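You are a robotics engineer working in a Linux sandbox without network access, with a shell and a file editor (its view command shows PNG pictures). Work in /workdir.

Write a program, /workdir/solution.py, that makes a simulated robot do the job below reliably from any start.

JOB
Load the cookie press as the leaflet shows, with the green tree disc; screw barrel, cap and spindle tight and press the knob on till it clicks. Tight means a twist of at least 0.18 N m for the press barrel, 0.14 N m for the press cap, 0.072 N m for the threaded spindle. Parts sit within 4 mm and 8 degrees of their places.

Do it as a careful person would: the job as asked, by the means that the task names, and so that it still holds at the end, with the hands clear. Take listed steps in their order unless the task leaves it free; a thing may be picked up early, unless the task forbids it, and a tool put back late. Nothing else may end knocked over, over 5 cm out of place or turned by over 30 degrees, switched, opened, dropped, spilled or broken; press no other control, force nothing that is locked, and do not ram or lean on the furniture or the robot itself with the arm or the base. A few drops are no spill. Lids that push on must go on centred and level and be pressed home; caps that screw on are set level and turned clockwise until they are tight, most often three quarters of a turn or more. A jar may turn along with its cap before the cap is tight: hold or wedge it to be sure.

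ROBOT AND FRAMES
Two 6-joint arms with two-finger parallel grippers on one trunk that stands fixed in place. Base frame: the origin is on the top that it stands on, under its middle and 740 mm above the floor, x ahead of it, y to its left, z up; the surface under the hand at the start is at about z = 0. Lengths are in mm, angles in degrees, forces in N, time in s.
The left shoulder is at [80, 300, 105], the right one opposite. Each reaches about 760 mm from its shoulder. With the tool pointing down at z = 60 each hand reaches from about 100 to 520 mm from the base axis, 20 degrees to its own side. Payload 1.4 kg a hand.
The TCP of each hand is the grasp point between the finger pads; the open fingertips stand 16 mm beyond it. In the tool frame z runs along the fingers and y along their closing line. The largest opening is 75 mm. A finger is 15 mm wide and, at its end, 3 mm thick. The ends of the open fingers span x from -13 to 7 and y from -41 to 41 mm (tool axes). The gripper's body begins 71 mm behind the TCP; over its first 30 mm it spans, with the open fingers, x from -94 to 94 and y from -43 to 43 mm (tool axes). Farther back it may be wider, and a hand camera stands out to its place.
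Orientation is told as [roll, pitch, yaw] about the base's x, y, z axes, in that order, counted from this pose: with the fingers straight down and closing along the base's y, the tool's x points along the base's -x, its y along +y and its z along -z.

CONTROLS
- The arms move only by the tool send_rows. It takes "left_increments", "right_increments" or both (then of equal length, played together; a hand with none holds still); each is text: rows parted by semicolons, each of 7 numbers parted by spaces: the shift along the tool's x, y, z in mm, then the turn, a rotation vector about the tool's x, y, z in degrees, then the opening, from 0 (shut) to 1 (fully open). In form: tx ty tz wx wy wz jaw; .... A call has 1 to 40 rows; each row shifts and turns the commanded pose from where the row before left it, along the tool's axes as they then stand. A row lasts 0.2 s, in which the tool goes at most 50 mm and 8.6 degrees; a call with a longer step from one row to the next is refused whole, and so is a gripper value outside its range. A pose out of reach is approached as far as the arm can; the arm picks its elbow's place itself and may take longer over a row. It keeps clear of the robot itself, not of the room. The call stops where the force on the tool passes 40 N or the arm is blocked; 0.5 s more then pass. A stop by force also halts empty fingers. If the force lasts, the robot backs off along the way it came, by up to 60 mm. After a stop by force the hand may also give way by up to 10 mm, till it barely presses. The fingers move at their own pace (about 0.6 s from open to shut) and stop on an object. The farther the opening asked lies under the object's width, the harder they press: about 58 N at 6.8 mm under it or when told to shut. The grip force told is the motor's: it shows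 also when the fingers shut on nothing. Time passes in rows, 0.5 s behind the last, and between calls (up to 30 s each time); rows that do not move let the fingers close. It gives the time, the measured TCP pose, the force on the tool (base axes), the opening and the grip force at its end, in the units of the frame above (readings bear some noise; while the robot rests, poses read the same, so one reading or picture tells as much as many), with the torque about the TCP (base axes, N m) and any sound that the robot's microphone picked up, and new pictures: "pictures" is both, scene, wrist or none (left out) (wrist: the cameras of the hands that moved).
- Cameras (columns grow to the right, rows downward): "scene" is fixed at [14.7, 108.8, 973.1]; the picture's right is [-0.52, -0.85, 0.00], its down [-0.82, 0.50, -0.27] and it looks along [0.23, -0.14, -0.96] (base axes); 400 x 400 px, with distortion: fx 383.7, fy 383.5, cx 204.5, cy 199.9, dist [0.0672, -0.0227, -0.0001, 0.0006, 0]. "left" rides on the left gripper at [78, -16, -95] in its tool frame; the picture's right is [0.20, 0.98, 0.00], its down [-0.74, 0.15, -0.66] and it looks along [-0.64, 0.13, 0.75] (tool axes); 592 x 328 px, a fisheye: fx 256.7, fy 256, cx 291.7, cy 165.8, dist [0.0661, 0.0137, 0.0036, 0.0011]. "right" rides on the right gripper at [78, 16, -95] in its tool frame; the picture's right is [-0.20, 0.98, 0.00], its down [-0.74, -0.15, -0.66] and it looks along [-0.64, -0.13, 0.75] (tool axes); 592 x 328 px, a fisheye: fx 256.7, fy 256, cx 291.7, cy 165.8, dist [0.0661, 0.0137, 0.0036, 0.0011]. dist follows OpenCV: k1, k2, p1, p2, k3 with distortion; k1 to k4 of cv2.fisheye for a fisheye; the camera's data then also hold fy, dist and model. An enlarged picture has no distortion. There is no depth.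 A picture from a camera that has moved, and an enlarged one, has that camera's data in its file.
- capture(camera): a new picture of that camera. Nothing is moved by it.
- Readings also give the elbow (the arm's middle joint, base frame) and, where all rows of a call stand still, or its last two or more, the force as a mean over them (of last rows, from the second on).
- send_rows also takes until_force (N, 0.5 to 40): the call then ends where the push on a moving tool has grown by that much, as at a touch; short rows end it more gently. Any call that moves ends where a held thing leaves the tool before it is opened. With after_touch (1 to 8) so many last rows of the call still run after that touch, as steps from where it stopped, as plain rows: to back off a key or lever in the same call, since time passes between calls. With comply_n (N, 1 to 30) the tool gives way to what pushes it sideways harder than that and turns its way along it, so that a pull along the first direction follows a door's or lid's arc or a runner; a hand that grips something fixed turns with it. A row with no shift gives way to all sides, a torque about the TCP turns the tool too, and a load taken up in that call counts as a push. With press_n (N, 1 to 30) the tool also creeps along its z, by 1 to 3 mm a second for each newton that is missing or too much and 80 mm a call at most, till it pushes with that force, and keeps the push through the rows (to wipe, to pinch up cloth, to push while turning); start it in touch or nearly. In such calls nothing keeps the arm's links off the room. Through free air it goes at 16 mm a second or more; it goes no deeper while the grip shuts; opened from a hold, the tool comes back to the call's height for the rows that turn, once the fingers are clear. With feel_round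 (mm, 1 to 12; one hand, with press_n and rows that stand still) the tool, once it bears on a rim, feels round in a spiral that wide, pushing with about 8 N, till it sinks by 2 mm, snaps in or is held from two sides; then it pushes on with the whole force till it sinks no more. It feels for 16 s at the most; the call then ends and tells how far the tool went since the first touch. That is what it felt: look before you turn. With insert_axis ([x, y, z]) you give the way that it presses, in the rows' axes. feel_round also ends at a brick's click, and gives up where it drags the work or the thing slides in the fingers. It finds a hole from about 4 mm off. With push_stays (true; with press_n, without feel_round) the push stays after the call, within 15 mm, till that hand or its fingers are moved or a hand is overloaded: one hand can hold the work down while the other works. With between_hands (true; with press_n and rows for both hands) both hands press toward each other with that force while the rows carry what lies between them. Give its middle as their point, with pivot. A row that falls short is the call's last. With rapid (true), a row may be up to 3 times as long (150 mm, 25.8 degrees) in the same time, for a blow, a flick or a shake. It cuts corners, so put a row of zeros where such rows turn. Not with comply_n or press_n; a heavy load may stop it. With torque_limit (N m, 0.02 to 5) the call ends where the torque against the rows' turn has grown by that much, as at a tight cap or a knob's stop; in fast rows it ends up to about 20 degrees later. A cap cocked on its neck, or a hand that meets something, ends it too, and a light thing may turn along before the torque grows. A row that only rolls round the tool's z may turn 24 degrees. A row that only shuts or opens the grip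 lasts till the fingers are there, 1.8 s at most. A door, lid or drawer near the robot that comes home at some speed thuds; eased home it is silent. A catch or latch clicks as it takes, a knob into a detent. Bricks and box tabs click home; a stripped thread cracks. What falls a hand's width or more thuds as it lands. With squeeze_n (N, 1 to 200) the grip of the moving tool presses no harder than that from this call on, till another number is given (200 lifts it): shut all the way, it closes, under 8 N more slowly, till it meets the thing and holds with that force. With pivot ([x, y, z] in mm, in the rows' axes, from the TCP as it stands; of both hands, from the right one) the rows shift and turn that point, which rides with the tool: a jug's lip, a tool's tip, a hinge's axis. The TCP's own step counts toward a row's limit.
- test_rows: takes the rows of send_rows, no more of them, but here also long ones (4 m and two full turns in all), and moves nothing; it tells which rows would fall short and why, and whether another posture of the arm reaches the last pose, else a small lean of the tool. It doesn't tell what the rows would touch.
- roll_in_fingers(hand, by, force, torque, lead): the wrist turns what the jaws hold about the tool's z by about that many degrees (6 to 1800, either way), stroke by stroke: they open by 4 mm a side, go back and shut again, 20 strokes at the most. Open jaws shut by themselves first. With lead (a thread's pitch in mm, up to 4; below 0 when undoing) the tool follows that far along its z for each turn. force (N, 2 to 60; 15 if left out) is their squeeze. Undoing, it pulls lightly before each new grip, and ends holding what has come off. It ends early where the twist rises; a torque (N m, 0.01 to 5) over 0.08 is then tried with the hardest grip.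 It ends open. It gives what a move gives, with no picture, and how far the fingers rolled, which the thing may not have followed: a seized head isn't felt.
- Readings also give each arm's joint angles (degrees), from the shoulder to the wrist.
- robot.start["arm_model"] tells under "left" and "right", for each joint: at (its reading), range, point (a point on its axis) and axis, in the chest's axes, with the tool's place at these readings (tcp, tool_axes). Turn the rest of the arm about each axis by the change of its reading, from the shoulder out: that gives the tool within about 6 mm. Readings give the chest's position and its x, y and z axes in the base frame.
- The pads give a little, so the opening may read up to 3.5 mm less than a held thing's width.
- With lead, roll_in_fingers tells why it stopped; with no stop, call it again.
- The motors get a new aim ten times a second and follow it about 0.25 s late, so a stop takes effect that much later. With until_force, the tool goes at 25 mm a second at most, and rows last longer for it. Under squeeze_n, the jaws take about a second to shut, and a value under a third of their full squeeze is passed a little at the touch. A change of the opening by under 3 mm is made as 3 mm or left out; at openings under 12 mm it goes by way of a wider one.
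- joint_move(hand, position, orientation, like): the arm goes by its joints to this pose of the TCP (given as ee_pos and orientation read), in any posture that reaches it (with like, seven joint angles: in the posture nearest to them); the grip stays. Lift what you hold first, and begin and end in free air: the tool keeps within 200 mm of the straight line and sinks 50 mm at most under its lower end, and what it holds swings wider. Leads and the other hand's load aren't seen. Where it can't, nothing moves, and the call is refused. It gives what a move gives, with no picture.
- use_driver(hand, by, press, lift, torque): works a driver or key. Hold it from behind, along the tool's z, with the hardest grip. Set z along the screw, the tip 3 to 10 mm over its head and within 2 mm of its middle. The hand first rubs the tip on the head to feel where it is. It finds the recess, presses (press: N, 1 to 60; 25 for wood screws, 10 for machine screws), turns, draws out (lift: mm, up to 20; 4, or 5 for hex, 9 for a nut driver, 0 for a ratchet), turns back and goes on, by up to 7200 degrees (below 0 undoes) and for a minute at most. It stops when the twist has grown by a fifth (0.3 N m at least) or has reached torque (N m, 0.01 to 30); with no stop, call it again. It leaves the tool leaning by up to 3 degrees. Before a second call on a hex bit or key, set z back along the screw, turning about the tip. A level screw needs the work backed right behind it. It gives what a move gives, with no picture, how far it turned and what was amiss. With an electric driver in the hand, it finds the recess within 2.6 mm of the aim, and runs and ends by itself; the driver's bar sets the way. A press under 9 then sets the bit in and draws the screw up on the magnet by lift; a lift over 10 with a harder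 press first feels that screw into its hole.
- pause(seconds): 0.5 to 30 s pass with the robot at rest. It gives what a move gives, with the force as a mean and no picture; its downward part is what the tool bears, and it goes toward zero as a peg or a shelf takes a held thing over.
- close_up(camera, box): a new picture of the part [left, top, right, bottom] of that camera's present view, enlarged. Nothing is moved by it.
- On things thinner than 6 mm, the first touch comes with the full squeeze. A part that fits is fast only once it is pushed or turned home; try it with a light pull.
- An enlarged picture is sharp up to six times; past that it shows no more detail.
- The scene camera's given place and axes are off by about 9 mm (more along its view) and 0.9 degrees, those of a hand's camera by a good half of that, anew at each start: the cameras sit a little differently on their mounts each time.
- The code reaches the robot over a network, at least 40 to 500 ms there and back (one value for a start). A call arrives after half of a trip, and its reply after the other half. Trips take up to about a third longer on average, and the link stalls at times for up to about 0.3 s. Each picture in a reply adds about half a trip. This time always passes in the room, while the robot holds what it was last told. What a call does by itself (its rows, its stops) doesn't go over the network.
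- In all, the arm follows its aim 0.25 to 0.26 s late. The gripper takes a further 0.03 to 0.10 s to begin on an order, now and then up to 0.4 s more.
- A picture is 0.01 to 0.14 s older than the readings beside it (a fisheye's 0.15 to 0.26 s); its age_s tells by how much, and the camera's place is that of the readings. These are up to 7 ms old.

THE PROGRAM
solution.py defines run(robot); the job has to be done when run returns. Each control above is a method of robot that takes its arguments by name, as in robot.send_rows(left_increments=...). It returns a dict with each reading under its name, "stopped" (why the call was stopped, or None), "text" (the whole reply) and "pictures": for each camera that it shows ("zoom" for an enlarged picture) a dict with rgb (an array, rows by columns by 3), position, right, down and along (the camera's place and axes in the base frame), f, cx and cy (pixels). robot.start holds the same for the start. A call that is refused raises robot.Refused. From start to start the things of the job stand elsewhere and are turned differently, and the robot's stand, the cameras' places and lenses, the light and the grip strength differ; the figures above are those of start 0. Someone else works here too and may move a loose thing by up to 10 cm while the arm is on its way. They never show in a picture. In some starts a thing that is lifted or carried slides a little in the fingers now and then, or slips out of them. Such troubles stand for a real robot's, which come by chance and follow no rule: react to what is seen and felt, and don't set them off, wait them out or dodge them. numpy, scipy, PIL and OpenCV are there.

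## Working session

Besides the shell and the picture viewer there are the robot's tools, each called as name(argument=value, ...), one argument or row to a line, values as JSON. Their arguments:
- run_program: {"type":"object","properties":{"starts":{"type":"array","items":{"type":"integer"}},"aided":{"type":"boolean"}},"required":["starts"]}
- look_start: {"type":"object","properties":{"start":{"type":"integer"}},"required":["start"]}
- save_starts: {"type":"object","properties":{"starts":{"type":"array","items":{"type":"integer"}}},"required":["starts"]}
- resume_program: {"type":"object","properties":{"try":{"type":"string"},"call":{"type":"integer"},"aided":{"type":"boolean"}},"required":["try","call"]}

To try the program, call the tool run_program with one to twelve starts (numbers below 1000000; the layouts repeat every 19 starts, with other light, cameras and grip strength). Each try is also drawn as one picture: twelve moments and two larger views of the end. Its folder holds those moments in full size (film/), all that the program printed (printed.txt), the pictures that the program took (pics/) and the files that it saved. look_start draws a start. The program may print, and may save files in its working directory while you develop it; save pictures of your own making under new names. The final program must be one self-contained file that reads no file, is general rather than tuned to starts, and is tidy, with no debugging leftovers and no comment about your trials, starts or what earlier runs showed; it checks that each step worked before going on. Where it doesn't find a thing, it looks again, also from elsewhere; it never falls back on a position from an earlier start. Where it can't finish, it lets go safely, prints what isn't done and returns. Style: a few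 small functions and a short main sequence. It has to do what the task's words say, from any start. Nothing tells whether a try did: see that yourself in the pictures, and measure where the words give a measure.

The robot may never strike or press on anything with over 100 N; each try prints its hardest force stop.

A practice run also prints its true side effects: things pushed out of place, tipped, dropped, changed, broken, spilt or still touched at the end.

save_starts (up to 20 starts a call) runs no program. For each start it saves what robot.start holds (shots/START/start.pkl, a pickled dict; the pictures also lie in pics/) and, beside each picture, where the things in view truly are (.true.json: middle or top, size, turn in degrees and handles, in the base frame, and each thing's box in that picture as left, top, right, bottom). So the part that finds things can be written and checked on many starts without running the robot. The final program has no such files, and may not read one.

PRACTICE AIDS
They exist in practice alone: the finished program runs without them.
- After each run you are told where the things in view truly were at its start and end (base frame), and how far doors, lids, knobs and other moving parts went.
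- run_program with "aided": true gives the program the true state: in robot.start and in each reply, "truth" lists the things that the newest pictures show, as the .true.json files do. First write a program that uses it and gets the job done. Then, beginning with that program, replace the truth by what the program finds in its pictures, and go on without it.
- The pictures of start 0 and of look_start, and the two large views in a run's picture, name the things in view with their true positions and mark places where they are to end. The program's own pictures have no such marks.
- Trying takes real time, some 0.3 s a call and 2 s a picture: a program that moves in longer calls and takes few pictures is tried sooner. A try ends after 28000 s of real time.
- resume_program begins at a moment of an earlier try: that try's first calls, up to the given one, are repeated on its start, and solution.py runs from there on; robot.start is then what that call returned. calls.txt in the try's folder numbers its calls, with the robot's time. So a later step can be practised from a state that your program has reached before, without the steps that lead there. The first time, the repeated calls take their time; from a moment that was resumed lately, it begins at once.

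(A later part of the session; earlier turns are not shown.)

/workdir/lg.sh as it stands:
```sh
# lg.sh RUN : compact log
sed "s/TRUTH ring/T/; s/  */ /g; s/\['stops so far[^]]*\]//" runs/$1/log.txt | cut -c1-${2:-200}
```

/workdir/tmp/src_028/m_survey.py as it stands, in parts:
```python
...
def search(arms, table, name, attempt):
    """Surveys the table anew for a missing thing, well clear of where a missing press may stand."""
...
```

```bash
cd /workdir; sh lg.sh 028_start27 200 | grep -E "stroke|best_turner|!!" | head -50; sh lg.sh 028_start27 200 | sed -n '/#143 /,/#160 /p' | grep "^ #"
```

```text
!! barrel: the barrel is not where it should be
<< best_turner left pitch 12 span 150
<< stroke 150 deg [0.08 0.08 0.07 0.08 0.09 0.1 ] F [ 2.4 -1.1 0.8] | T [229. -26. 11.] t0 y-69
<< stroke 150 deg [0.06 0.09 0.06 0.12 0.11 0.07] F [ 2.6 -5.3 5.7] | T [229. -26. 11.] t0 y-69
<< stroke 150 deg [0.09 0.11 0.08 0.13 0.08 0.08] F [ 1.8 -2. 1. ] | T [226. -27. 11.] t0 y-71
<< stroke 150 deg [0.06 0.11 0.11 0.2 0.28 0.26] F [-3. 1.8 1.3] | T [215. -33. 11.] t0 y-123
<< stroke 150 deg [0.26 0.27 0.26 0.27 0.27 0.26] F [-0.5 1. 0.2] | T [212. -33. 13.] t2 y98
<< stroke 150 deg [0.26 0.31 0.27 0.29 0.27 0.35] F [ 0.1 -2.9 0.2] | T [200. -41. 11.] t1 y-50
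<< stroke 150 deg [0.24 0.24 0.31 0.34 0.31 0.21] F [-2.6 1. 0.8] | T [186. -51. 11.] t1 y162
!! barrel: the barrel doesn't get tight
<< best_turner left pitch 12 span 150
<< stroke 150 deg [0.33 0.25 0.25 0.32 0.26 0.2 ] F [-0.6 -3.3 2.4] | T [169. -69. 11.] t1 y13
<< stroke 150 deg [0.26 0.36 0.32 0.35 0.32 0.28] F [-1.6 1.6 0.4] | T [157. -75. 11.] t0 y-135
<< stroke 150 deg [0.28 0.28 0.24 0.31 0.28 0.29] F [-0.7 2.6 0.3] | T [151. -75. 14.] t0 y86
<< stroke 150 deg [0.25 0.31 0.3 0.25 0.2 0.24] F [-1.1 -0.1 0.4] | T [140. -74. 11.] t1 y-66
<< stroke 102 deg [0.2 0.24 0.27 0.26 0.32 0.32] F [ 1.1 -4. 1. ] | T [130. -78. 11.] t0 y-164
<< stroke 96 deg [0.32 0.32 0.25 0.3 0.29 0.29] F [ 1.7 -6.8 3.9] | T [125. -75. 12.] t1 y107
<< stroke 96 deg [0.29 0.29 0.32 0.33 0.29 0.27] F [-1.8 7. 0. ] | T [117. -75. 12.] t1 y11
<< stroke 96 deg [0.29 0.27 0.21 0.3 0.31 0.27] F [ 1.6 -6.6 0.8] | T [112. -74. 11.] t0 y-79
<< stroke 90 deg [0.31 0.27 0.31 0.3 0.36 0.31] F [-0.1 -1.9 -0.3] | T [101. -75. 11.] t1 y-168
!! barrel: the barrel doesn't get tight
<< best_turner right pitch 20 span 150
<< stroke 150 deg [0.28 0.3 0.17 0.28 0.24 0.28] F [0.1 1.6 1.1] | T [104. -83. 13.] t4 y50
<< stroke 150 deg [0.33 0.39 0.25 0.27 0.26 0.22] F [-3.3 -3.3 4.6] | T [ 75. -102. 16.] t10 y-66
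<< stroke 150 deg [0.23 0.25 0.21 0.23 0.27 0.25] F [-0.4 2.5 -0.2] | T [ 102. -108. 14.] t6 y-147
<< stroke 150 deg [0.19 0.28 0.29 0.29 0.3 0.25] F [-3.4 -3.8 8.9] | T [ 68. -120. 15.] t9 y104
!! barrel: the barrel doesn't show on the press
!! barrel: the press is not where it should be
!! barrel: the press is not where it should be
!! barrel: the press is not where it should be
!! barrel: the press is not where it should be
!! Stopped: gave up on the barrel. Not done: barrel, dough, piston, cap, spindle, knob.
```

```bash
cd /workdir; for s in 21 23 28 30 31 33 32; do echo == $s; sh lg.sh 028_start$s 150 | grep -E "stroke|best_turner|assemble.*(BARREL|CAP|SPINDLE)" | awk '/BARREL/,/CAP/' | head -12; done
```

```text
== 21
>> assemble 60 BARREL cpu 67
<< best_turner right pitch 12 span 150
<< stroke 150 deg [0.09 0.1 0.12 0.13 0.12 0.1 ] F [-2.2 -3.5 0.4] | T [236. -25. 11.] t0 y-83
<< stroke 150 deg [0.09 0.11 0.14 0.13 0.15 0.12] F [-2.1 -6.3 -0.2] | T [236. -27. 11.] t0 y-85
<< stroke 150 deg [0.09 0.14 0.1 0.14 0.1 0.13] F [1.2 1.3 0.5] | T [236. -28. 11.] t0 y-85
<< stroke 125 deg [0.13 0.06 0.1 0.08 0.36 0.36] F [-2.1 -4.6 0.2] | T [239. -29. 12.] t0 y-106
>> assemble 222 CAP cpu 153
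== 23
>> assemble 77 BARREL cpu 82
<< best_turner right pitch 12 span 150
<< stroke 150 deg [0.09 0.1 0.1 0.12 0.09 0.09] F [-3.4 -4.4 -0.4] | T [242. -26. 12.] t0 y-79
<< stroke 150 deg [0.12 0.12 0.1 0.13 0.1 0.09] F [-2.4 -6.4 -0.8] | T [242. -28. 11.] t0 y-81
<< stroke 150 deg [0.09 0.13 0.09 0.08 0.07 0.07] F [-1.7 -4.1 -0.2] | T [242. -29. 11.] t0 y-82
<< stroke 150 deg [0.12 0.12 0.11 0.28 0.28 0.25] F [ 3. 4.1 -0.1] | T [240. -29. 12.] t1 y-128
<< stroke 75 deg [0.28 0.28 0.25 0.29 0.32 0.32] F [-2.9 -4. -0.4] | T [236. -32. 12.] t1 y158
>> assemble 275 CAP cpu 182
== 28
>> assemble 68 BARREL cpu 72
<< best_turner left pitch 12 span 150
<< stroke 150 deg [0.05 0.14 0.1 0.12 0.12 0.11] F [ 2.9 -3.7 1.3] | T [196. 13. 11.] t0 y-111
<< stroke 150 deg [0.07 0.09 0.12 0.12 0.09 0.12] F [ 1.6 -3.4 0.2] | T [194. 12. 11.] t0 y-112
<< stroke 150 deg [0.09 0.1 0.1 0.14 0.11 0.15] F [-1.2 3. -0.1] | T [194. 11. 12.] t2 y-115
<< stroke 150 deg [0.09 0.1 0.13 0.28 0.37 0.34] F [ 0.9 -5.2 2.9] | T [184. 8. 11.] t0 y-165
>> assemble 313 CAP cpu 197
== 30
>> assemble 66 BARREL cpu 83
<< best_turner left pitch 12 span 150
<< stroke 150 deg [0.06 0.07 0.1 0.09 0.08 0.07] F [ 0.7 -0.3 -0.3] | T [228. 0. 11.] t0 y-70
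<< stroke 150 deg [0.1 0.14 0.1 0.05 0.03 0.08] F [-2.9 4.4 -0.1] | T [228. 0. 11.] t0 y-70
<< stroke 150 deg [0.08 0.11 0.09 0.08 0.07 0.08] F [ 5.2 -5.8 4.2] | T [228. -1. 11.] t1 y-72
<< stroke 125 deg [0.08 0.1 0.08 0.1 0.34 0.31] F [-2.5 3.6 1.1] | T [229. 0. 12.] t0 y-97
>> assemble 227 CAP cpu 172
== 31
>> assemble 68 BARREL cpu 76
<< best_turner right pitch 12 span 150
<< stroke 150 deg [0.12 0.13 0.09 0.13 0.11 0.07] F [-1.2 0.8 0.6] | T [217. -39. 12.] t0 y-106
<< stroke 150 deg [0.11 0.14 0.08 0.09 0.09 0.12] F [-1.1 -2.5 0. ] | T [217. -39. 11.] t0 y-108
<< stroke 150 deg [0.11 0.11 0.11 0.08 0.11 0.13] F [0.4 1.4 0.3] | T [216. -40. 11.] t0 y-109
<< stroke 150 deg [0.1 0.1 0.1 0.28 0.29 0.27] F [0.6 1.3 0.7] | T [216. -44. 13.] t2 y-154
<< stroke 100 deg [0.29 0.27 0.25 0.28 0.32 0.32] F [-1.3 0. 0.3] | T [212. -52. 12.] t2 y108
>> assemble 252 CAP cpu 168
== 33
>> assemble 66 BARREL cpu 68
<< best_turner left pitch 12 span 150
<< stroke 150 deg [0.11 0.09 0.11 0.11 0.12 0.14] F [-2.4 3.2 -0.6] | T [203. 55. 12.] t1 y-96
<< stroke 150 deg [0.06 0.07 0.1 0.14 0.15 0.15] F [-0.2 0.1 1.3] | T [202. 54. 11.] t0 y-97
<< stroke 150 deg [0.06 0.15 0.11 0.12 0.14 0.16] F [ 2.3 -1.7 0.6] | T [202. 54. 11.] t0 y-98
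<< stroke 150 deg [0.12 0.11 0.09 0.21 0.32 0.37] F [ 1.9 -5. 0.9] | T [193. 45. 11.] t0 y-144
>> assemble 476 CAP cpu 331
== 32
>> assemble 73 BARREL cpu 57
<< best_turner left pitch 12 span 150
<< stroke 150 deg [0.11 0.1 0.09 0.1 0.08 0.06] F [ 1.2 -0.6 0.7] | T [263. -28. 12.] t1 y-117
<< stroke 150 deg [0.06 0.09 0.06 0.05 0.08 0.08] F [1.7 0.7 0.5] | T [263. -29. 11.] t0 y-118
<< stroke 150 deg [0.09 0.11 0.1 0.07 0.08 0.04] F [-2.9 3.6 -0.1] | T [263. -28. 11.] t0 y-118
<< stroke 150 deg [0.09 0.09 0.11 0.27 0.36 0.28] F [-0.2 -1.4 1.3] | T [256. -30. 11.] t0 y-168
<< stroke 150 deg [0.31 0.28 0.36 0.27 0.17 0.29] F [-0.9 2.5 0.4] | T [256. -30. 14.] t0 y52
<< stroke 150 deg [0.23 0.29 0.25 0.24 0.29 0.3 ] F [ 2.2 -6.9 3.5] | T [242. -39. 11.] t1 y-100
<< stroke 150 deg [0.31 0.28 0.28 0.3 0.33 0.29] F [ 4.4 -8. 2.2] | T [239. -40. 11.] t0 y117
<< best_turner left pitch 12 span 150
<< stroke 150 deg [0.31 0.31 0.34 0.33 0.31 0.27] F [-1. 0.6 -0.5] | T [230. -43. 12.] t2 y-33
<< stroke 150 deg [0.28 0.28 0.27 0.31 0.24 0.24] F [ 4. -6. -0.8] | T [228. -43. 12.] t0 y-174
```

```bash
cd /workdir; ls runs/028_start27 | grep -v "^f[0-9]" | head -30; ls runs | tail -20; cat runs/028_start21/printed.txt | tail -20; sh lg.sh 028_start27 230 | grep -B45 -m1 "stroke 150 deg \[0.26 0.27" | grep -E "^ #|stroke"
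```

```text
at_barrel.pkl
at_disc.pkl
calls.txt
film
film.png
log.txt
pics
printed.txt
solution.py
survey119.pkl
survey36.pkl
survey495.pkl
survey534.pkl
survey574.pkl
025_start3
025_start5
025_start6
025_start7
026_start11
026_start2
027_start0
027_start1
027_start10
027_start3
027_start6
027_start7
028_start21
028_start23
028_start27
028_start28
028_start30
028_start31
028_start32
028_start33
The press is loaded, tight and has its knob on.
 #194 524.8 l n3 [225.0, -29.3, 118.7] [1.4, -13.4, -137.9] F [1.46, -1.34, 2.89] [0.04, -0.08, 0.03] w 60.4 0.1 
 #195 531.0 l n28 [223.9, -28.8, 119.4] [-1.8, -11.5, 10.1] F [-3.66, 6.61, -3.0] [-0.07, 0.02, -0.05] w 60.4 0.0 
 #197 533.2 l n3 [222.3, -28.8, 119.6] [-1.7, -11.4, 10.2] F [2.42, -4.22, 1.53] [-0.07, 0.05, -0.06] w 60.4 0.1 
 #198 534.6 l n3 {'squeeze_n': 200} [221.6, -27.3, 118.9] [-1.7, -11.7, 10.4] F [1.34, -2.39, 0.96] [-0.06, 0.01, -0.04] w 46.2 56.3 
 #199 536.1 l n4 [222.2, -26.6, 116.5] [-1.2, -11.7, 10.3] F [0.2, 0.7, 20.0] [0.42, 0.11, -0.04] w 46.2 56.6 
 #200 537.5 l n4 [223.3, -27.3, 115.7] [-1.1, -12.1, -13.7] F [-2.1, 3.6, 15.5] [-0.17, -0.25, 0.09] w 46.0 56.5 
 #201 539.0 l n4 [221.9, -25.6, 114.3] [-1.2, -12.6, -38.6] F [1.2, 1.5, 20.9] [-0.22, -0.06, 0.11] w 46.0 56.1 
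 #202 540.4 l n4 [222.1, -25.8, 113.9] [-0.9, -12.7, -63.9] F [1.2, 0.9, 23.4] [-0.32, 0.08, 0.08] w 46.0 56.7 
 #203 541.9 l n4 [222.6, -25.1, 113.1] [-0.6, -12.8, -89.0] F [1.6, 1.4, 23.5] [-0.3, 0.12, 0.13] w 46.0 56.1 
 #204 543.3 l n4 [223.9, -25.4, 112.3] [-0.2, -12.9, -114.0] F [2.8, 1.6, 24.9] [-0.14, 0.23, 0.08] w 46.0 56.3 
 #205 544.8 l n4 [224.9, -26.9, 112.6] [0.5, -12.6, -139.1] F [1.7, 3.0, 22.3] [0.01, 0.21, 0.08] w 46.0 56.4 
 #206 546.5 l n4 [224.7, -29.0, 116.5] [1.2, -13.5, -140.6] F [1.8, -2.0, 1.0] [0.0, -0.08, 0.04] w 46.0 56.1 
<< stroke 150 deg [0.09 0.11 0.08 0.13 0.08 0.08] F [ 1.8 -2. 1. ] | T [226. -27. 11.] t0 y-71
 #207 547.9 l n3 [224.2, -29.5, 118.1] [1.2, -13.5, -140.7] F [-2.46, 5.19, -2.75] [-0.04, -0.07, 0.07] w 61.2 0.0 
 #208 554.4 l n29 [223.0, -28.5, 118.6] [-2.0, -11.6, 13.3] F [-2.26, 3.96, -2.1] [-0.06, 0.02, -0.06] w 61.2 0.1 
 #210 556.7 l n3 [218.4, -31.5, 119.0] [-2.2, -11.7, 13.5] F [1.38, -2.27, 1.76] [0.01, 0.01, -0.06] w 61.2 0.1 
 #211 562.6 l n26 [220.7, -31.2, 117.5] [-1.9, -11.4, 13.2] F [-2.6, 4.3, -2.1] [-0.01, -0.01, 0.01] w 61.2 0.1 
 #212 564.0 l n3 {'squeeze_n': 200} [220.7, -31.2, 117.7] [-1.9, -11.4, 13.2] F [-1.24, 1.4, -0.81] [-0.03, -0.02, -0.01] w 46.0 56.5 
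 #213 565.5 l n4 [219.1, -29.5, 113.7] [-1.3, -11.4, 12.9] F [0.4, -0.5, 22.6] [0.25, 0.2, -0.05] w 46.0 56.1 
 #214 566.9 l n4 [219.1, -30.2, 114.3] [-1.7, -11.9, -10.4] F [0.0, 1.1, 21.2] [-0.25, -0.14, 0.06] w 46.0 56.8 
 #215 568.4 l n4 [219.1, -28.7, 112.8] [-1.6, -12.2, -35.7] F [-0.2, 2.4, 23.0] [-0.31, -0.08, 0.11] w 46.0 56.6 
 #216 569.8 l n4 [218.6, -28.6, 112.5] [-1.4, -12.9, -60.7] F [1.4, 1.5, 23.9] [-0.25, 0.18, 0.11] w 46.0 56.8 
 #217 571.3 l n4 [219.4, -29.6, 111.3] [-1.3, -13.1, -85.3] F [0.4, 2.3, 23.1] [-0.16, 0.2, 0.2] w 46.0 56.9 
 #218 572.8 l n4 [216.1, -33.8, 111.1] [-1.2, -15.0, -109.9] F [0.0, -2.0, 27.4] [0.26, 0.01, 0.28] w 46.0 56.9 
 #219 574.2 l n4 [213.8, -33.3, 111.3] [-0.3, -15.6, -134.9] F [-0.4, -2.1, 26.5] [0.36, 0.01, 0.26] w 46.0 56.3 
 #220 575.7 l n4 [215.5, -34.8, 115.9] [0.7, -15.6, -137.1] F [-3.0, 1.8, 1.3] [-0.07, 0.16, 0.09] w 46.0 56.2 
<< stroke 150 deg [0.06 0.11 0.11 0.2 0.28 0.26] F [-3. 1.8 1.3] | T [215. -33. 11.] t0 y-123
 #221 577.1 l n3 [218.8, -32.9, 115.8] [1.1, -14.0, -137.9] F [-2.68, 4.85, -1.68] [-0.07, 0.03, 0.05] w 61.0 0.0 
 #222 583.6 l n29 [214.2, -34.8, 116.1] [-1.8, -11.7, 13.3] F [-3.19, 6.84, -2.89] [-0.05, 0.05, -0.06] w 61.0 0.1 
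 #224 586.1 l n3 [209.7, -36.1, 117.2] [-1.7, -11.6, 13.5] F [-0.27, 2.64, -2.85] [-0.06, -0.01, -0.05] w 61.0 0.0 
 #225 587.5 l n3 {'squeeze_n': 200} [209.8, -36.2, 117.3] [-1.8, -11.7, 13.5] F [1.26, -0.99, -0.26] [-0.06, -0.02, -0.04] w 46.4 57.4 
 #226 589.0 l n4 [210.3, -36.4, 114.2] [-1.2, -11.8, 13.5] F [-0.7, 1.0, 18.9] [0.24, 0.0, -0.02] w 46.4 56.8 
 #227 590.5 l n4 [209.8, -35.1, 112.5] [-1.5, -12.5, -9.6] F [-0.2, -0.6, 21.1] [0.29, -0.13, 0.26] w 46.4 56.9 
 #228 591.9 l n4 [211.7, -38.2, 110.8] [-1.4, -13.6, -34.5] F [1.4, -0.2, 21.1] [-0.02, 0.09, 0.27] w 46.4 56.7 
 #229 593.3 l n4 [211.3, -43.4, 110.5] [-1.5, -14.7, -59.7] F [1.0, 2.0, 20.9] [-0.19, 0.1, 0.26] w 46.4 56.9 
 #230 594.9 l n4 [208.7, -44.2, 109.0] [-1.5, -14.9, -85.4] F [1.1, -1.8, 20.6] [-0.14, 0.0, 0.27] w 46.4 56.9 
 #231 596.3 l n4 [206.3, -43.7, 108.4] [-0.8, -15.5, -110.3] F [0.3, 1.2, 20.5] [-0.08, 0.01, 0.27] w 46.4 56.6 
 #232 597.8 l n4 [205.1, -42.7, 107.1] [0.1, -15.7, -135.5] F [-1.5, 1.1, 18.5] [-0.09, -0.01, 0.26] w 46.0 54.8 
 #233 599.2 l n4 [207.4, -38.9, 111.8] [0.6, -14.1, -137.5] F [-0.5, 1.0, 0.2] [-0.07, 0.03, 0.02] w 46.0 54.6 
<< stroke 150 deg [0.26 0.27 0.26 0.27 0.27 0.26] F [-0.5 1. 0.2] | T [212. -33. 13.] t2 y98
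```

```bash
cd /workdir; for s in 21 23 28 30 31 33; do echo == $s; sh lg.sh 028_start$s 200 | awk '/assemble.*CAP/,/assemble.*KNOB/' | grep -B7 "stroke" | grep -E "^ #|stroke" | python -c "
import sys,re
row=[]
for l in sys.stdin:
    if 'stroke' in l: print(' '.join(row[:-1]),'|',l.split('|')[-1].strip()); row=[]
    else:
        m=re.search(r'F \[(.*?)\] \[(.*?)\]',l); F=eval(m.group(1)); M=eval(m.group(2)); row.append(f'{F[2]:.0f}/{M[2]:.2f}')
" | awk 'NR<=5 || NR>=12'; done
```

```text
== 21
21/0.13 20/0.10 20/0.14 23/0.12 21/0.14 23/0.11 | T [240. -31. 11.] t0 y-107
21/0.04 18/0.09 22/0.13 20/0.15 22/0.12 21/0.12 | T [240. -31. 11.] t0 y-108
20/0.09 21/0.11 22/0.14 22/0.11 23/0.10 23/0.11 | T [240. -32. 11.] t0 y-108
23/0.02 20/0.08 21/0.08 22/0.18 20/0.34 22/0.38 | T [240. -31. 11.] t0 y-139
-5/0.08 10/0.05 8/0.11 6/0.11 -1/0.07 1/0.09 | T [240. -33. 11.] t1 y-143
-1/-0.05 16/-0.08 16/0.10 9/0.12 14/0.07 15/0.09 | T [240. -35. 11.] t0 y-147
4/0.05 7/-0.04 16/0.10 13/0.13 14/0.08 14/0.10 | T [240. -35. 11.] t0 y-147
1/0.01 14/0.04 15/0.12 10/0.15 15/0.13 12/0.11 | T [240. -36. 11.] t0 y-148
4/-0.13 12/-0.09 12/0.09 11/0.12 14/0.10 14/0.11 | T [240. -37. 11.] t0 y-150
5/-0.10 16/-0.10 15/0.10 17/0.11 13/0.11 15/0.11 | T [240. -37. 11.] t0 y-150
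1/0.01 15/0.02 16/0.12 14/0.11 12/0.11 12/0.09 | T [240. -37. 11.] t0 y-150
1/-0.11 11/-0.06 15/0.14 13/0.09 12/0.10 14/0.12 | T [240. -37. 11.] t0 y-150
-0/0.00 16/-0.03 15/0.10 16/0.13 12/0.11 16/0.32 | T [240. -36. 11.] t0 y-155
0/-0.02 -0/0.02 12/-0.01 18/0.19 18/0.28 11/0.23 | T [236. -34. 11.] t0 y142
== 23
20/0.09 22/0.13 21/0.08 21/0.10 22/0.10 21/0.12 | T [238. -33. 11.] t0 y158
20/0.10 21/0.09 20/0.09 20/0.08 22/0.11 22/0.07 | T [237. -33. 11.] t0 y157
18/0.12 20/0.08 22/0.11 22/0.10 23/0.16 22/0.10 | T [237. -33. 11.] t0 y157
21/0.03 21/0.12 21/0.08 22/0.22 23/0.35 22/0.35 | T [233. -34. 11.] t0 y125
4/-0.01 1/0.02 2/0.07 7/0.12 -3/0.07 4/0.07 | T [229. -42. 12.] t1 y107
-0/0.01 12/-0.02 15/0.09 15/0.13 12/0.07 15/0.09 | T [229. -43. 11.] t0 y104
0/-0.01 8/0.01 16/0.10 16/0.14 12/0.11 14/0.05 | T [229. -43. 11.] t0 y104
-0/-0.07 12/-0.03 15/0.10 17/0.09 12/0.04 14/0.08 | T [229. -44. 11.] t0 y104
-0/0.03 14/0.00 14/0.09 14/0.10 13/0.09 15/0.09 | T [229. -44. 11.] t0 y103
1/0.06 14/0.12 15/0.10 15/0.15 13/0.07 14/0.07 | T [229. -44. 11.] t0 y103
0/0.03 11/-0.01 16/0.07 15/0.08 12/0.07 14/0.11 | T [229. -44. 11.] t0 y103
2/0.00 8/-0.02 14/0.09 15/0.12 14/0.09 16/0.07 | T [229. -44. 11.] t0 y103
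-1/0.00 15/0.04 16/0.09 14/0.10 12/0.06 13/0.08 | T [229. -44. 11.] t0 y102
-1/-0.08 14/-0.04 15/0.10 16/0.10 15/0.09 15/0.07 | T [229. -45. 11.] t0 y102
-3/0.02 0/0.01 19/0.03 16/0.08 10/0.18 15/0.18 | T [227. -47. 11.] t0 y93
== 28
22/0.09 20/0.14 19/0.12 23/0.09 22/0.08 22/0.08 | T [186. 9. 11.] t0 y-165
22/0.13 21/0.07 22/0.10 22/0.09 22/0.06 23/0.08 | T [186. 9. 11.] t0 y-166
20/0.12 23/0.11 17/0.09 21/0.09 22/0.12 22/0.04 | T [186. 8. 11.] t0 y-167
20/0.09 20/0.12 21/0.12 21/0.10 21/0.13 22/0.30 | T [185. 7. 11.] t0 y-170
2/0.09 1/0.11 14/0.06 19/0.34 24/0.36 | T [182. 2. 11.] t0 y149
-1/0.00 16/-0.05 17/0.10 16/0.12 14/0.07 11/0.10 | T [182. 0. 11.] t0 y145
-0/-0.10 10/-0.05 13/0.10 12/0.10 16/0.05 13/0.10 | T [182. -1. 11.] t0 y144
4/0.03 14/0.03 14/0.10 16/0.11 10/0.10 16/0.08 | T [182. -1. 11.] t0 y144
-1/0.02 13/0.01 14/0.11 16/0.09 13/0.07 12/0.12 | T [182. -1. 11.] t0 y143
-1/0.05 12/0.05 12/0.12 12/0.09 14/0.08 12/0.04 | T [182. -3. 11.] t1 y141
-0/0.02 8/0.03 13/0.10 16/0.10 15/0.07 14/0.05 | T [182. -3. 11.] t0 y140
-1/-0.09 14/-0.12 14/0.10 11/0.11 14/0.08 16/0.08 | T [182. -3. 11.] t0 y140
1/0.02 16/0.00 17/0.13 16/0.14 13/0.08 15/0.07 | T [182. -3. 11.] t0 y139
0/0.00 18/0.03 15/0.13 15/0.09 15/0.12 12/0.06 | T [182. -4. 11.] t0 y139
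2/-0.09 13/-0.09 11/0.11 10/0.09 19/0.05 12/0.08 | T [182. -5. 12.] t1 y137
0/0.02 17/0.02 14/0.09 16/0.08 10/0.12 17/0.04 | T [182. -5. 11.] t0 y137
0/-0.05 0/0.03 20/0.00 18/0.16 14/0.26 14/0.30 | T [175. -6. 11.] t0 y111
== 30
17/0.14 19/0.13 20/0.10 19/0.11 21/0.10 19/0.14 | T [229. -1. 11.] t0 y-98
20/0.04 19/0.12 22/0.10 22/0.11 23/0.13 23/0.17 | T [229. -1. 11.] t0 y-98
18/0.13 20/0.06 19/0.13 21/0.14 23/0.14 22/0.16 | T [229. 0. 11.] t0 y-98
18/0.02 19/0.10 21/0.13 22/0.20 22/0.35 24/0.42 | T [230. 0. 11.] t0 y-129
3/0.01 16/0.03 6/0.06 10/0.12 -1/0.08 3/0.04 | T [229. -1. 11.] t0 y-132
0/-0.10 16/-0.09 12/0.13 10/0.08 14/0.09 13/0.10 | T [229. -3. 11.] t0 y-136
-1/-0.03 10/-0.04 14/0.11 13/0.10 12/0.10 12/0.06 | T [229. -3. 11.] t0 y-136
-1/-0.03 9/-0.08 15/0.09 13/0.07 10/0.08 14/0.06 | T [229. -4. 11.] t0 y-137
-1/-0.07 8/-0.07 14/0.13 14/0.08 13/0.08 12/0.10 | T [229. -4. 11.] t0 y-138
15/-0.01 14/0.11 12/0.11 16/0.08 12/0.15 12/0.10 | T [229. -5. 11.] t0 y-139
15/-0.17 16/0.02 16/0.08 16/0.04 11/0.12 12/0.12 | T [229. -5. 11.] t0 y-139
13/0.01 14/0.06 14/0.08 10/0.07 12/0.08 13/0.13 | T [229. -5. 11.] t0 y-140
10/-0.13 14/0.05 11/0.13 16/0.20 16/0.17 12/0.21 | T [229. -3. 11.] t0 y-179
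-5/-0.09 -1/-0.02 14/-0.05 14/0.21 17/0.26 | T [223. -8. 11.] t0 y138
== 31
21/0.09 21/0.08 22/0.07 20/0.09 20/0.12 22/0.11 | T [213. -53. 11.] t0 y107
19/0.14 23/0.07 22/0.13 22/0.11 21/0.12 20/0.09 | T [213. -53. 11.] t0 y107
21/0.11 20/0.10 22/0.14 20/0.10 22/0.07 20/0.12 | T [213. -53. 11.] t0 y106
20/0.00 20/0.10 20/0.10 23/0.23 22/0.37 22/0.34 | T [208. -53. 11.] t0 y76
-3/0.09 15/0.07 8/0.05 6/0.11 3/0.05 1/0.09 | T [207. -54. 12.] t1 y75
-1/-0.08 13/-0.01 15/0.14 11/0.11 13/0.09 14/0.08 | T [206. -53. 11.] t0 y74
-2/-0.07 9/-0.07 14/0.15 12/0.12 14/0.15 13/0.13 | T [206. -52. 11.] t0 y73
4/-0.01 16/0.06 15/0.15 14/0.10 12/0.12 14/0.12 | T [206. -52. 11.] t0 y72
-1/-0.03 15/-0.09 14/0.15 15/0.14 13/0.10 13/0.14 | T [206. -52. 11.] t0 y72
1/0.06 15/0.10 13/0.12 14/0.14 13/0.14 12/0.04 | T [205. -51. 11.] t0 y71
1/-0.01 12/-0.01 15/0.10 14/0.14 14/0.12 14/0.09 | T [205. -51. 11.] t0 y71
-1/-0.11 9/-0.05 14/0.12 12/0.14 15/0.11 15/0.06 | T [205. -51. 11.] t0 y71
-0/-0.04 14/-0.02 14/0.12 14/0.14 13/0.13 15/0.16 | T [205. -50. 11.] t0 y70
-0/-0.01 14/-0.02 16/0.19 14/0.24 13/0.19 12/0.21 | T [207. -53. 11.] t1 y-15
-4/0.06 1/-0.01 0/-0.02 13/-0.04 16/0.28 14/0.24 | T [209. -48. 11.] t0 y-58
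== 33
19/0.05 16/0.10 22/0.09 20/0.09 22/0.08 21/0.07 | T [194. 43. 11.] t0 y-145
21/0.10 19/0.10 20/0.09 22/0.08 19/0.11 21/0.08 | T [193. 44. 11.] t0 y-146
20/0.09 17/0.09 23/0.10 21/0.10 22/0.06 20/0.08 | T [193. 43. 11.] t0 y-147
19/0.06 20/0.09 18/0.11 21/0.09 18/0.22 18/0.31 | T [193. 43. 12.] t1 y-167
2/-0.08 3/-0.01 20/0.01 19/0.28 22/0.29 | T [191. 31. 11.] t0 y149
4/-0.08 14/-0.09 15/0.06 13/0.04 15/0.08 13/0.09 | T [191. 28. 11.] t0 y143
4/-0.09 14/-0.02 14/0.07 15/0.08 15/0.02 12/0.05 | T [191. 27. 11.] t1 y141
-1/-0.02 14/-0.07 16/0.08 10/0.10 13/0.08 13/0.08 | T [191. 26. 11.] t0 y140
4/-0.01 16/-0.02 16/0.05 14/0.06 15/0.07 17/0.06 | T [191. 26. 11.] t0 y139
0/-0.05 15/-0.06 13/0.04 15/0.05 13/0.05 14/0.08 | T [191. 25. 11.] t0 y139
-0/-0.04 11/-0.02 15/0.05 15/0.05 15/0.09 10/0.08 | T [191. 25. 11.] t0 y138
0/0.03 14/0.04 15/0.10 15/0.04 12/0.06 14/0.09 | T [192. 24. 11.] t0 y137
2/-0.05 14/-0.02 14/0.06 16/0.07 11/0.11 13/0.07 | T [191. 24. 11.] t0 y136
4/-0.03 14/-0.07 15/0.06 15/0.10 12/0.09 12/0.04 | T [191. 23. 11.] t0 y135
-1/-0.01 16/0.06 16/0.07 12/0.08 13/0.06 13/0.06 | T [191. 23. 11.] t0 y134
-1/0.05 18/0.03 15/0.05 16/0.07 13/0.07 13/0.12 | T [192. 22. 11.] t0 y134
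2/-0.04 4/-0.06 8/-0.02 17/0.14 16/0.16 16/0.22 | T [186. 21. 11.] t0 y81
```

```bash
cd /workdir; sh lg.sh 028_start27 200 | sed -n '/put_in 131/,/#163 /p' | grep -E "^ #|look"; for s in 21 23 28 30 31 32 33; do sh lg.sh 028_start$s 200 | awk '/put_in/{if(n)printf "%s:%d ", p, n; p=$4; n=0} /<< look/{n++} END{print p":"n}'; done
```

```text
 #132 386.3 l n32 [219.9, -24.4, 118.0] [-1.5, -63.5, -23.6] F [0.47, -5.46, 0.1] [0.13, 0.04, -0.08] w 46.4 57.1 
 #133 392.4 r n18 [234.1, -121.6, 125.0] [25.8, -28.0, 58.3] F [-0.39, -0.49, 2.14] [-0.15, 0.02, -0.07] w 75.0 0.0 
<< look True est [-1.1 2.3 42. ] drift [ 2.7 2.6 -3.7] | T [-2. 2. 95.] t1 y162
 #136 397.2 l n6 [219.4, -25.4, 101.5] [-1.7, -63.3, -23.2] F [0.33, 0.19, 2.62] [0.12, 0.08, -0.06] w 46.4 57.2 
 #137 403.0 l n26 [219.8, -25.2, 101.2] [-0.9, -63.4, -24.0] F [-0.3, -2.1, 0.8] [0.12, 0.06, -0.05] w 46.4 57.8 
<< look True est [-1.7 2.4 24.5] drift [ 2.6 0.6 -3.1] | T [-3. 2. 78.] t1 y162
 #140 406.8 l n3 [220.4, -25.2, 100.9] [-1.2, -63.3, -23.7] F [-0.9, -1.26, -0.44] [0.07, -0.03, 0.03] w 46.4 57.6 
 #141 412.6 l n26 [219.2, -25.5, 102.3] [-2.2, -63.5, -22.6] F [-1.1, 0.6, 0.9] [0.05, 0.04, 0.01] w 46.4 56.8 
<< look True est [-2.2 1.5 25.7] drift [ 2.9 0.6 -3.2] | T [-3. 1. 79.] t1 y162
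 #144 416.7 l n3 [217.6, -27.8, 102.1] [-3.0, -63.4, -21.9] F [1.41, 6.01, -2.4] [-0.01, -0.02, -0.03] w 46.4 56.9 
 #145 422.5 l n26 [221.7, -23.0, 101.0] [-1.6, -63.4, -22.6] F [-0.4, -5.9, 0.0] [0.1, 0.03, 0.02] w 46.4 56.6 
<< look True est [-0.8 3.1 24. ] drift [ 2.7 -0.4 -2.5] | T [-1. 4. 77.] t1 y163
 #148 426.9 l n3 [222.4, -24.6, 102.2] [-0.7, -63.2, -23.5] F [-0.44, 5.26, -2.41] [-0.15, 0.07, -0.03] w 46.4 56.6 
 #149 432.8 l n26 [219.6, -25.3, 102.3] [-0.4, -63.4, -24.3] F [0.0, -2.6, 1.1] [0.08, 0.02, -0.05] w 46.4 57.2 
<< look True est [-1.1 3. 25.8] drift [ 2.9 1.3 -4. ] | T [-2. 2. 79.] t1 y162
 #152 436.6 l n3 [219.6, -25.4, 101.8] [-2.9, -63.4, -21.7] F [-0.07, -5.33, -0.08] [0.16, -0.02, 0.04] w 46.4 57.4 
 #153 442.5 l n26 [218.9, -25.6, 100.7] [-2.0, -63.3, -22.8] F [0.5, 2.1, -2.1] [0.08, 0.03, -0.05] w 46.4 57.0 
<< look True est [-1.9 2. 23.9] drift [ 2.4 0.4 -3.7] | T [-3. 2. 77.] t1 y162
 #156 446.3 l n3 [218.5, -27.6, 101.0] [-3.6, -63.2, -21.0] F [0.54, 5.82, -2.52] [-0.03, -0.03, 0.02] w 46.4 57.2 
 #157 452.2 l n26 [220.1, -26.2, 101.5] [-1.9, -63.2, -22.8] F [0.1, 0.8, -2.3] [0.03, 0.01, 0.01] w 46.4 57.0 
<< look True est [-2. 0.3 24.8] drift [ 2.1 -0.8 -2.5] | T [-2. 1. 78.] t1 y162
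 #160 457.2 l n7 [221.1, -26.9, 92.9] [-1.7, -63.5, -22.9] F [-1.08, 2.99, 4.2] [0.08, 0.22, -0.07] w 46.4 57.0 
<< look True est [-0.2 -1.1 15.5] drift [ 2.6 3.2 -3.9] | T [-1. 0. 70.] t1 y162
 #163 464.5 r n18 [241.6, -353.0, 228.3] [-1.2, -25.9, -10.9] F [0.42, 0.48, -2.6] [0.02, -0.07, 0.09] w 75.0 0.1 
disc:2 barrel:4 dough:8 piston:4 cap:5 spindle:5 knob:13
disc:6 barrel:3 dough:9 piston:7 cap:3 spindle:4 knob:7
disc:4 barrel:7 dough:4 piston:7 cap:7 spindle:8 knob:8
disc:4 barrel:4 dough:5 piston:6 cap:5 spindle:6 knob:5
disc:5 barrel:6 dough:7 piston:5 cap:3 spindle:5 knob:6
disc:5 barrel:3 dough:8
disc:4 barrel:1 barrel:4 barrel:1 barrel:2 barrel:8 barrel:6 dough:8 piston:5 cap:6 spindle:4 knob:5
```

```bash
cd /workdir; sh lg.sh 028_start33 170 | awk '/assemble.*BARREL/,/assemble.*DOUGH/' | grep -v "^ #" | grep -vE "find |astray|vantages" | head -90
```

```text
>> assemble 66 BARREL cpu 68
 fit f068_020_barrel FAILED [0.17, 0.22] at [244.9 137.1 30.3] moved [0. 0. 0.] tilt 90.4 by 0.0 | T [256. 234. 32.] t90 y-174
 fit f068_021_barrel [0.2, 0.18] at [251.5 140.1 10.7] moved [ 1.9 -3.5 3.4] tilt 64.5 by 8.9 | T [256. 234. 32.] t90 y-174
<< rim_edge 21.8 0.33
<< rim_edge 21 0.32
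<< tell_ends axis [-0.29 0.86 0.43] | T [256. 234. 32.] t90 y-174
<< stance left score 11.2 pitch -55 aside False
<< stance left score 11.2 pitch -55 aside False
 fit f071_022_barrel [0.2, 0.22] at [249.3 138.6 7.6] moved [-1.5 -2.1 -1.6] tilt 62.7 by 1.9 | T [256. 234. 32.] t90 y-174
 fit f079_023_barrel [0.25, 0.3] at [253. 142.8 44.1] moved [ 2.5 2.5 -10.7] tilt 58.1 by 6.1 | T [241. 236. 82.] t90 y-174
<< take left w 46.1 | T [241. 236. 82.] t90 y-174
>> put_in 79 barrel left
<< watcher right dist 248 slant 55 ease 24 side 3
 fit f084_024_ring [0.41, 0.41] at [198.3 59.2 2.7] moved [ 0.2 -5.4 -0.8] tilt 0.8 by 0.8 | T [214. 57. 11.] t0 y-101
 fit f084_025_barrel [0.23, 0.22] at [196.2 66.5 45.7] moved [-1.1 1.2 -0.4] tilt 0.4 by 0.3 | T [ 18. -10. 151.] t145 y177
 fit f084_026_barrel [0.2, 0.24] at [195.3 67.1 46.9] moved [-0.9 0.6 1.2] tilt 0.4 by 0.0 | T [ 18. -10. 151.] t145 y177
 fit f084_027_ring [0.31, 0.32] at [199.1 63.7 2.5] moved [ 0.9 -0.8 4.8] tilt 0.3 by 0.3 | T [214. 57. 11.] t0 y-101
<< look True est [-3. 2.8 43.2] drift [ 0.3 5.1 -0.5] | T [ 18. -10. 151.] t145 y177
 fit f088_028_ring [0.44, 0.44] at [199.3 64.2 2.3] moved [ 0.2 0.4 -0.2] tilt 0.4 by 0.4 | T [214. 57. 11.] t0 y-101
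 fit f088_029_barrel FAILED [0.2, 0.26] at [197. 64.6 27.5] moved [0. 0. 0.] tilt 0.2 by 0.0 | T [ 20. -12. 132.] t145 y176
 fit f088_030_barrel FAILED [0.14, 0.22] at [221.7 56.2 34.2] moved [0. 0. 0.] tilt 19.8 by 0.0 | T [ 20. -12. 132.] t145 y176
 fit f088_031_barrel FAILED [0.21, 0.21] at [171.6 72.9 30.1] moved [0. 0. 0.] tilt 20.2 by 0.0 | T [ 20. -12. 132.] t145 y176
 fit f088_032_barrel FAILED [0.18, 0.19] at [242.6 48.9 49.3] moved [0. 0. 0.] tilt 39.8 by 0.0 | T [ 20. -12. 132.] t145 y176
 fit f088_033_barrel FAILED [0.16, 0.28] at [148.5 80.2 41.7] moved [0. 0. 0.] tilt 40.1 by 0.0 | T [ 20. -12. 132.] t145 y176
!! barrel: the barrel doesn't show in the fingers
>> withdraw 89 left
>> withdraw 91 right
>> put_in 91 barrel left
<< watcher right dist 251 slant 55 ease 24 side 2
 fit f095_034_ring [0.41, 0.42] at [198. 59.4 2.4] moved [-1. -4.4 -0.1] tilt 1.0 by 1.0 | T [214. 57. 11.] t0 y-101
 fit f095_035_barrel [0.21, 0.2] at [194.6 63.4 46.1] moved [-0.9 -0. 0.7] tilt 1.1 by 0.9 | T [ 19. -13. 150.] t145 y176
 fit f095_036_barrel [0.21, 0.23] at [194.7 63.4 45.9] moved [ 0.1 0. -0.1] tilt 1.1 by 0.0 | T [ 19. -13. 150.] t145 y176
 fit f095_037_ring [0.29, 0.33] at [198.5 62.6 4.2] moved [-0.6 -1.3 6.2] tilt 1.0 by 1.0 | T [214. 57. 11.] t0 y-101
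<< look True est [-4. 1.2 41.9] drift [0.5 4.7 0.2] | T [ 19. -13. 150.] t145 y176
 fit f099_038_ring [0.46, 0.45] at [198.9 63. 3.4] moved [ 0.4 0.8 -0.8] tilt 0.4 by 0.4 | T [214. 57. 11.] t0 y-101
 fit f099_039_barrel [0.22, 0.22] at [197.6 61.3 24.1] moved [-0.3 0.2 -7.2] tilt 0.7 by 0.6 | T [ 19. -14. 136.] t147 y176
 fit f099_040_barrel [0.29, 0.25] at [197.6 59.2 25.6] moved [-0. -2. 1.5] tilt 0.7 by 0.1 | T [ 19. -14. 136.] t147 y176
 fit f099_041_ring [0.28, 0.37] at [197.9 61.6 4.6] moved [-0.6 -0.5 6.2] tilt 0.6 by 0.6 | T [214. 57. 11.] t0 y-101
<< look True est [-0.4 -0.6 19.5] drift [ 0.5 5.7 -0.5] | T [ 19. -14. 136.] t147 y176
 fit f103_042_ring [0.44, 0.44] at [198.9 64.1 2.7] moved [ 0.9 2.2 -1.9] tilt 0.2 by 0.2 | T [214. 57. 11.] t0 y-101
 fit f103_043_barrel [0.21, 0.25] at [194.7 63. 33.4] moved [-0.5 0.9 1.2] tilt 2.1 by 2.2 | T [ 20. -15. 144.] t146 y176
 fit f103_044_barrel [0.18, 0.29] at [195.1 55.1 29.9] moved [ 0.7 -7.8 -3.5] tilt 2.3 by 0.3 | T [ 20. -15. 144.] t146 y176
 fit f103_045_ring [0.22, 0.24] at [192.5 56.7 -1.8] moved [-5.6 -5.2 -0.7] tilt 0.2 by 0.2 | T [214. 57. 11.] t0 y-101
<< look True est [ 2.2 6.3 35.2] drift [-1. 11.6 4.8] | T [ 20. -15. 144.] t146 y176
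 fit f107_046_ring [0.28, 0.28] at [192.2 55.5 -1. ] moved [-0.3 -1.2 0.8] tilt 0.2 by 0.2 | T [214. 57. 11.] t0 y-101
 fit f107_047_barrel [0.23, 0.25] at [189.6 49.3 22.9] moved [-0.4 -3.4 -1.6] tilt 5.3 by 5.2 | T [ 13. -19. 136.] t148 y175
 fit f107_048_barrel [0.29, 0.3] at [189.5 49.1 23. ] moved [-0.1 -0.3 0.1] tilt 5.2 by 0.1 | T [ 13. -19. 136.] t148 y175
 fit f107_049_ring FAILED [0.19, 0.18] at [192.4 56.7 -1.3] moved [0. 0. 0.] tilt 0.0 by 0.0 | T [214. 57. 11.] t0 y-101
<< look False est [-2.8 -7.4 24.2] drift [-0.4 12.8 4. ] | T [ 13. -19. 136.] t148 y175
!! barrel: the press is not where it should be
>> withdraw 108 left
>> withdraw 110 right
>> search 110 press
<< chart disc [197. 40. 32.] t0 cross disc [170. 152. 22.] t2 star disc [170. 277. 22.] t1 knob [ 325. -247. 13.] t11 cap [291. -71. 18.] t2 ring [197. 40. 32.] t0 dough 
>> put_in 145 barrel left
<< watcher right dist 232 slant 61 ease 21 side 20
 fit f149_050_ring [0.27, 0.32] at [206. 41. 15.1] moved [ 8.8 1.6 -5.8] tilt 0.4 by 0.4 | T [214. 57. 11.] t0 y-101
 fit f149_051_barrel FAILED [0.18, 0.2] at [200. 39.8 62. ] moved [0. 0. 0.] tilt 1.0 by 0.0 | T [189. 14. 173.] t144 y71
 fit f149_052_barrel FAILED [0.19, 0.16] at [182.7 17.3 68.6] moved [0. 0. 0.] tilt 18.9 by 0.0 | T [189. 14. 173.] t144 y71
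 fit f149_053_barrel [0.2, 0.19] at [215.1 62.7 61.8] moved [ 0.5 1.6 -2.6] tilt 17.3 by 3.6 | T [189. 14. 173.] t144 y71
 fit f149_054_barrel FAILED [0.17, 0.19] at [215.1 62.7 61.8] moved [0. 0. 0.] tilt 17.3 by 0.0 | T [189. 14. 173.] t144 y71
 fit f149_055_ring [0.28, 0.27] at [200.6 42.4 18.4] moved [ 3.3 3. -2.6] tilt 0.7 by 0.7 | T [214. 57. 11.] t0 y-101
<< look True est [14.7 20.1 43.4] drift [-8.7 -1.9 5.9] | T [189. 14. 173.] t144 y71
!! barrel: the barrel has swung in the fingers
>> withdraw 150 left
>> withdraw 152 right
>> put_in 152 barrel left
<< watcher right dist 232 slant 61 ease 21 side 32
 fit f156_056_ring [0.29, 0.33] at [198.9 57. 1.7] moved [ -1.2 14.4 -16.7] tilt 1.1 by 1.1 | T [214. 57. 11.] t0 y-101
 fit f156_057_barrel [0.2, 0.22] at [202.8 47.6 62.7] moved [0.7 3.3 2.7] tilt 1.4 by 0.8 | T [197. 20. 182.] t160 y80
 fit f156_058_barrel [0.19, 0.21] at [201.6 46.4 63.2] moved [-1.3 -1.1 0.4] tilt 1.4 by 0.1 | T [197. 20. 182.] t160 y80
 fit f156_059_ring [0.25, 0.25] at [201.8 43.2 18.4] moved [ 1.4 0.6 -2.1] tilt 0.2 by 0.2 | T [214. 57. 11.] t0 y-101
<< look True est [ 1. 4.4 44.4] drift [ 1.5 -13.3 16.3] | T [197. 20. 182.] t160 y80
 fit f160_060_ring [0.4, 0.4] at [201.6 43.3 18.6] moved [-0.2 0.1 0.2] tilt 0.3 by 0.3 | T [214. 57. 11.] t0 y-101
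 fit f160_061_barrel [0.23, 0.25] at [210.4 26.2 47.5] moved [ 1.3 -8.1 3.1] tilt 10.1 by 10.2 | T [200. 18. 163.] t160 y80
 fit f160_062_barrel [0.27, 0.26] at [210.7 26.1 47.5] moved [0.4 0. 0.1] tilt 10.2 by 0.1 | T [200. 18. 163.] t160 y80
 fit f160_063_ring [0.22, 0.25] at [201.5 43.2 18.4] moved [-0.3 0. -1.7] tilt 0.1 by 0.1 | T [214. 57. 11.] t0 y-101
<< look True est [ 8.8 -17.1 29. ] drift [ 1.5 -13.3 16.3] | T [200. 18. 163.] t160 y80
!! barrel: the barrel has swung in the fingers
>> withdraw 161 left
>> withdraw 163 right
>> put_in 163 barrel left
<< watcher right dist 234 slant 55 ease 24 side 36
 fit f169_064_ring [0.24, 0.36] at [197.4 57.6 2.3] moved [ -3.8 14.5 -16.1] tilt 1.8 by 1.8 | T [214. 57. 11.] t0 y-101
 fit f169_065_barrel [0.22, 0.21] at [203.3 51.2 55.8] moved [0.6 1.1 2.4] tilt 4.6 by 0.8 | T [190. 23. 167.] t153 y70
 fit f169_066_barrel FAILED [0.17, 0.19] at [203.3 51.2 55.8] moved [0. 0. 0.] tilt 4.6 by 0.0 | T [190. 23. 167.] t153 y70
 fit f169_067_ring [0.33, 0.31] at [201.7 42.9 18.5] moved [ 0.1 -0.4 -1.3] tilt 0.5 by 0.5 | T [214. 57. 11.] t0 y-101
<< look True est [ 1.7 8.5 37.3] drift [ 2.6 -15.1 16.1] | T [190. 23. 167.] t153 y70
 fit f173_068_ring [0.42, 0.42] at [201.6 43. 17.9] moved [-0.1 0.2 -0.5] tilt 0.6 by 0.6 | T [214. 57. 11.] t0 y-101
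 fit f173_069_barrel [0.22, 0.23] at [202. 41.5 37.5] moved [-1.7 -1.9 -3.6] tilt 1.4 by 1.9 | T [197. 18. 154.] t156 y72
```

```bash
cd /workdir; sh lg.sh 028_start32 260 | awk '/assemble.*PISTON/,/END/' | grep -v "^ #" | head -12; sh lg.sh 028_start32 900 | grep chart; sh lg.sh 028_start32 200 | grep "stroke" | tail -2
```

```text
>> assemble 644 PISTON cpu 256
<< stance none score 0 pitch - aside False
!! piston: there is no room to grip the piston as it lies
>> withdraw 644 left
>> withdraw 644 right
<< stance none score 0 pitch - aside False
!! piston: there is no room to grip the piston as it lies
>> withdraw 645 left
>> withdraw 645 right
<< stance none score 0 pitch - aside False
!! piston: there is no room to grip the piston as it lies
>> withdraw 646 left
<< chart disc [210. 136. 26.] t1 cross disc [220. 74. 26.] t2 star disc [200. 196. 26.] t2 knob [ 177. -225. 18.] t15 cap [ 345. -105. 21.] t1 ring [256. -28. 12.] t0 dough [301. 196. 49.] t1 barrel [337. 113. 32.] t90 piston [ 384. -221. 16.] t18 spindle [ 331. -252. 61.] t1
<< chart disc [ 320. -108. 39.] t0 cross disc [221. 74. 26.] t0 star disc [199. 196. 27.] t1 knob [ 177. -226. 18.] t16 cap [ 345. -105. 20.] t2 ring [ 320. -108. 39.] t0 dough [ 320. -108. 80.] t0 barrel [ 320. -108. 93.] t0 piston [ 382. -219. 17.] t17 spindle [ 332. -251. 60.] t0
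<< chart disc [349. -53. 36.] t0 cross disc [221. 74. 25.] t0 star disc [199. 196. 26.] t1 knob [ 177. -226. 18.] t16 cap [ 346. -105. 20.] t2 ring [349. -53. 36.] t0 dough [349. -53. 77.] t0 barrel [349. -53. 90.] t0 piston [ 384. -220. 16.] t17 spindle [ 331. -251. 60.] t2
<< chart disc [ 322. -108. 35.] t0 cross disc [221. 74. 26.] t1 star disc [200. 195. 27.] t3 knob [ 177. -226. 18.] t17 cap [ 345. -105. 20.] t0 ring [ 322. -108. 35.] t0 dough [ 322. -108. 76.] t0 barrel [ 322. -108. 89.] t0 piston [ 385. -221. 15.] t17 spindle [ 330. -251. 60.] t2
<< chart disc [199. 198. 17.] t0 cross disc [221. 74. 26.] t0 star disc [200. 196. 27.] t1 knob [ 177. -227. 18.] t15 cap [ 345. -105. 20.] t2 ring [199. 198. 17.] t0 dough [199. 198. 58.] t0 barrel [199. 198. 71.] t0 piston [ 384. -222. 16.] t19 spindle [ 331. -252. 61.] t1
<< stroke 96 deg [0.32 0.31 0.34 0.27 0.32 0.27] F [-2.1 8.1 0.6] | T [110. -79. 11.] t1 y-106
<< stroke 90 deg [0.32 0.27 0.34 0.27 0.36 0.35] F [ 0.5 -3.5 4.9] | T [100. -80. 11.] t0 y164
```

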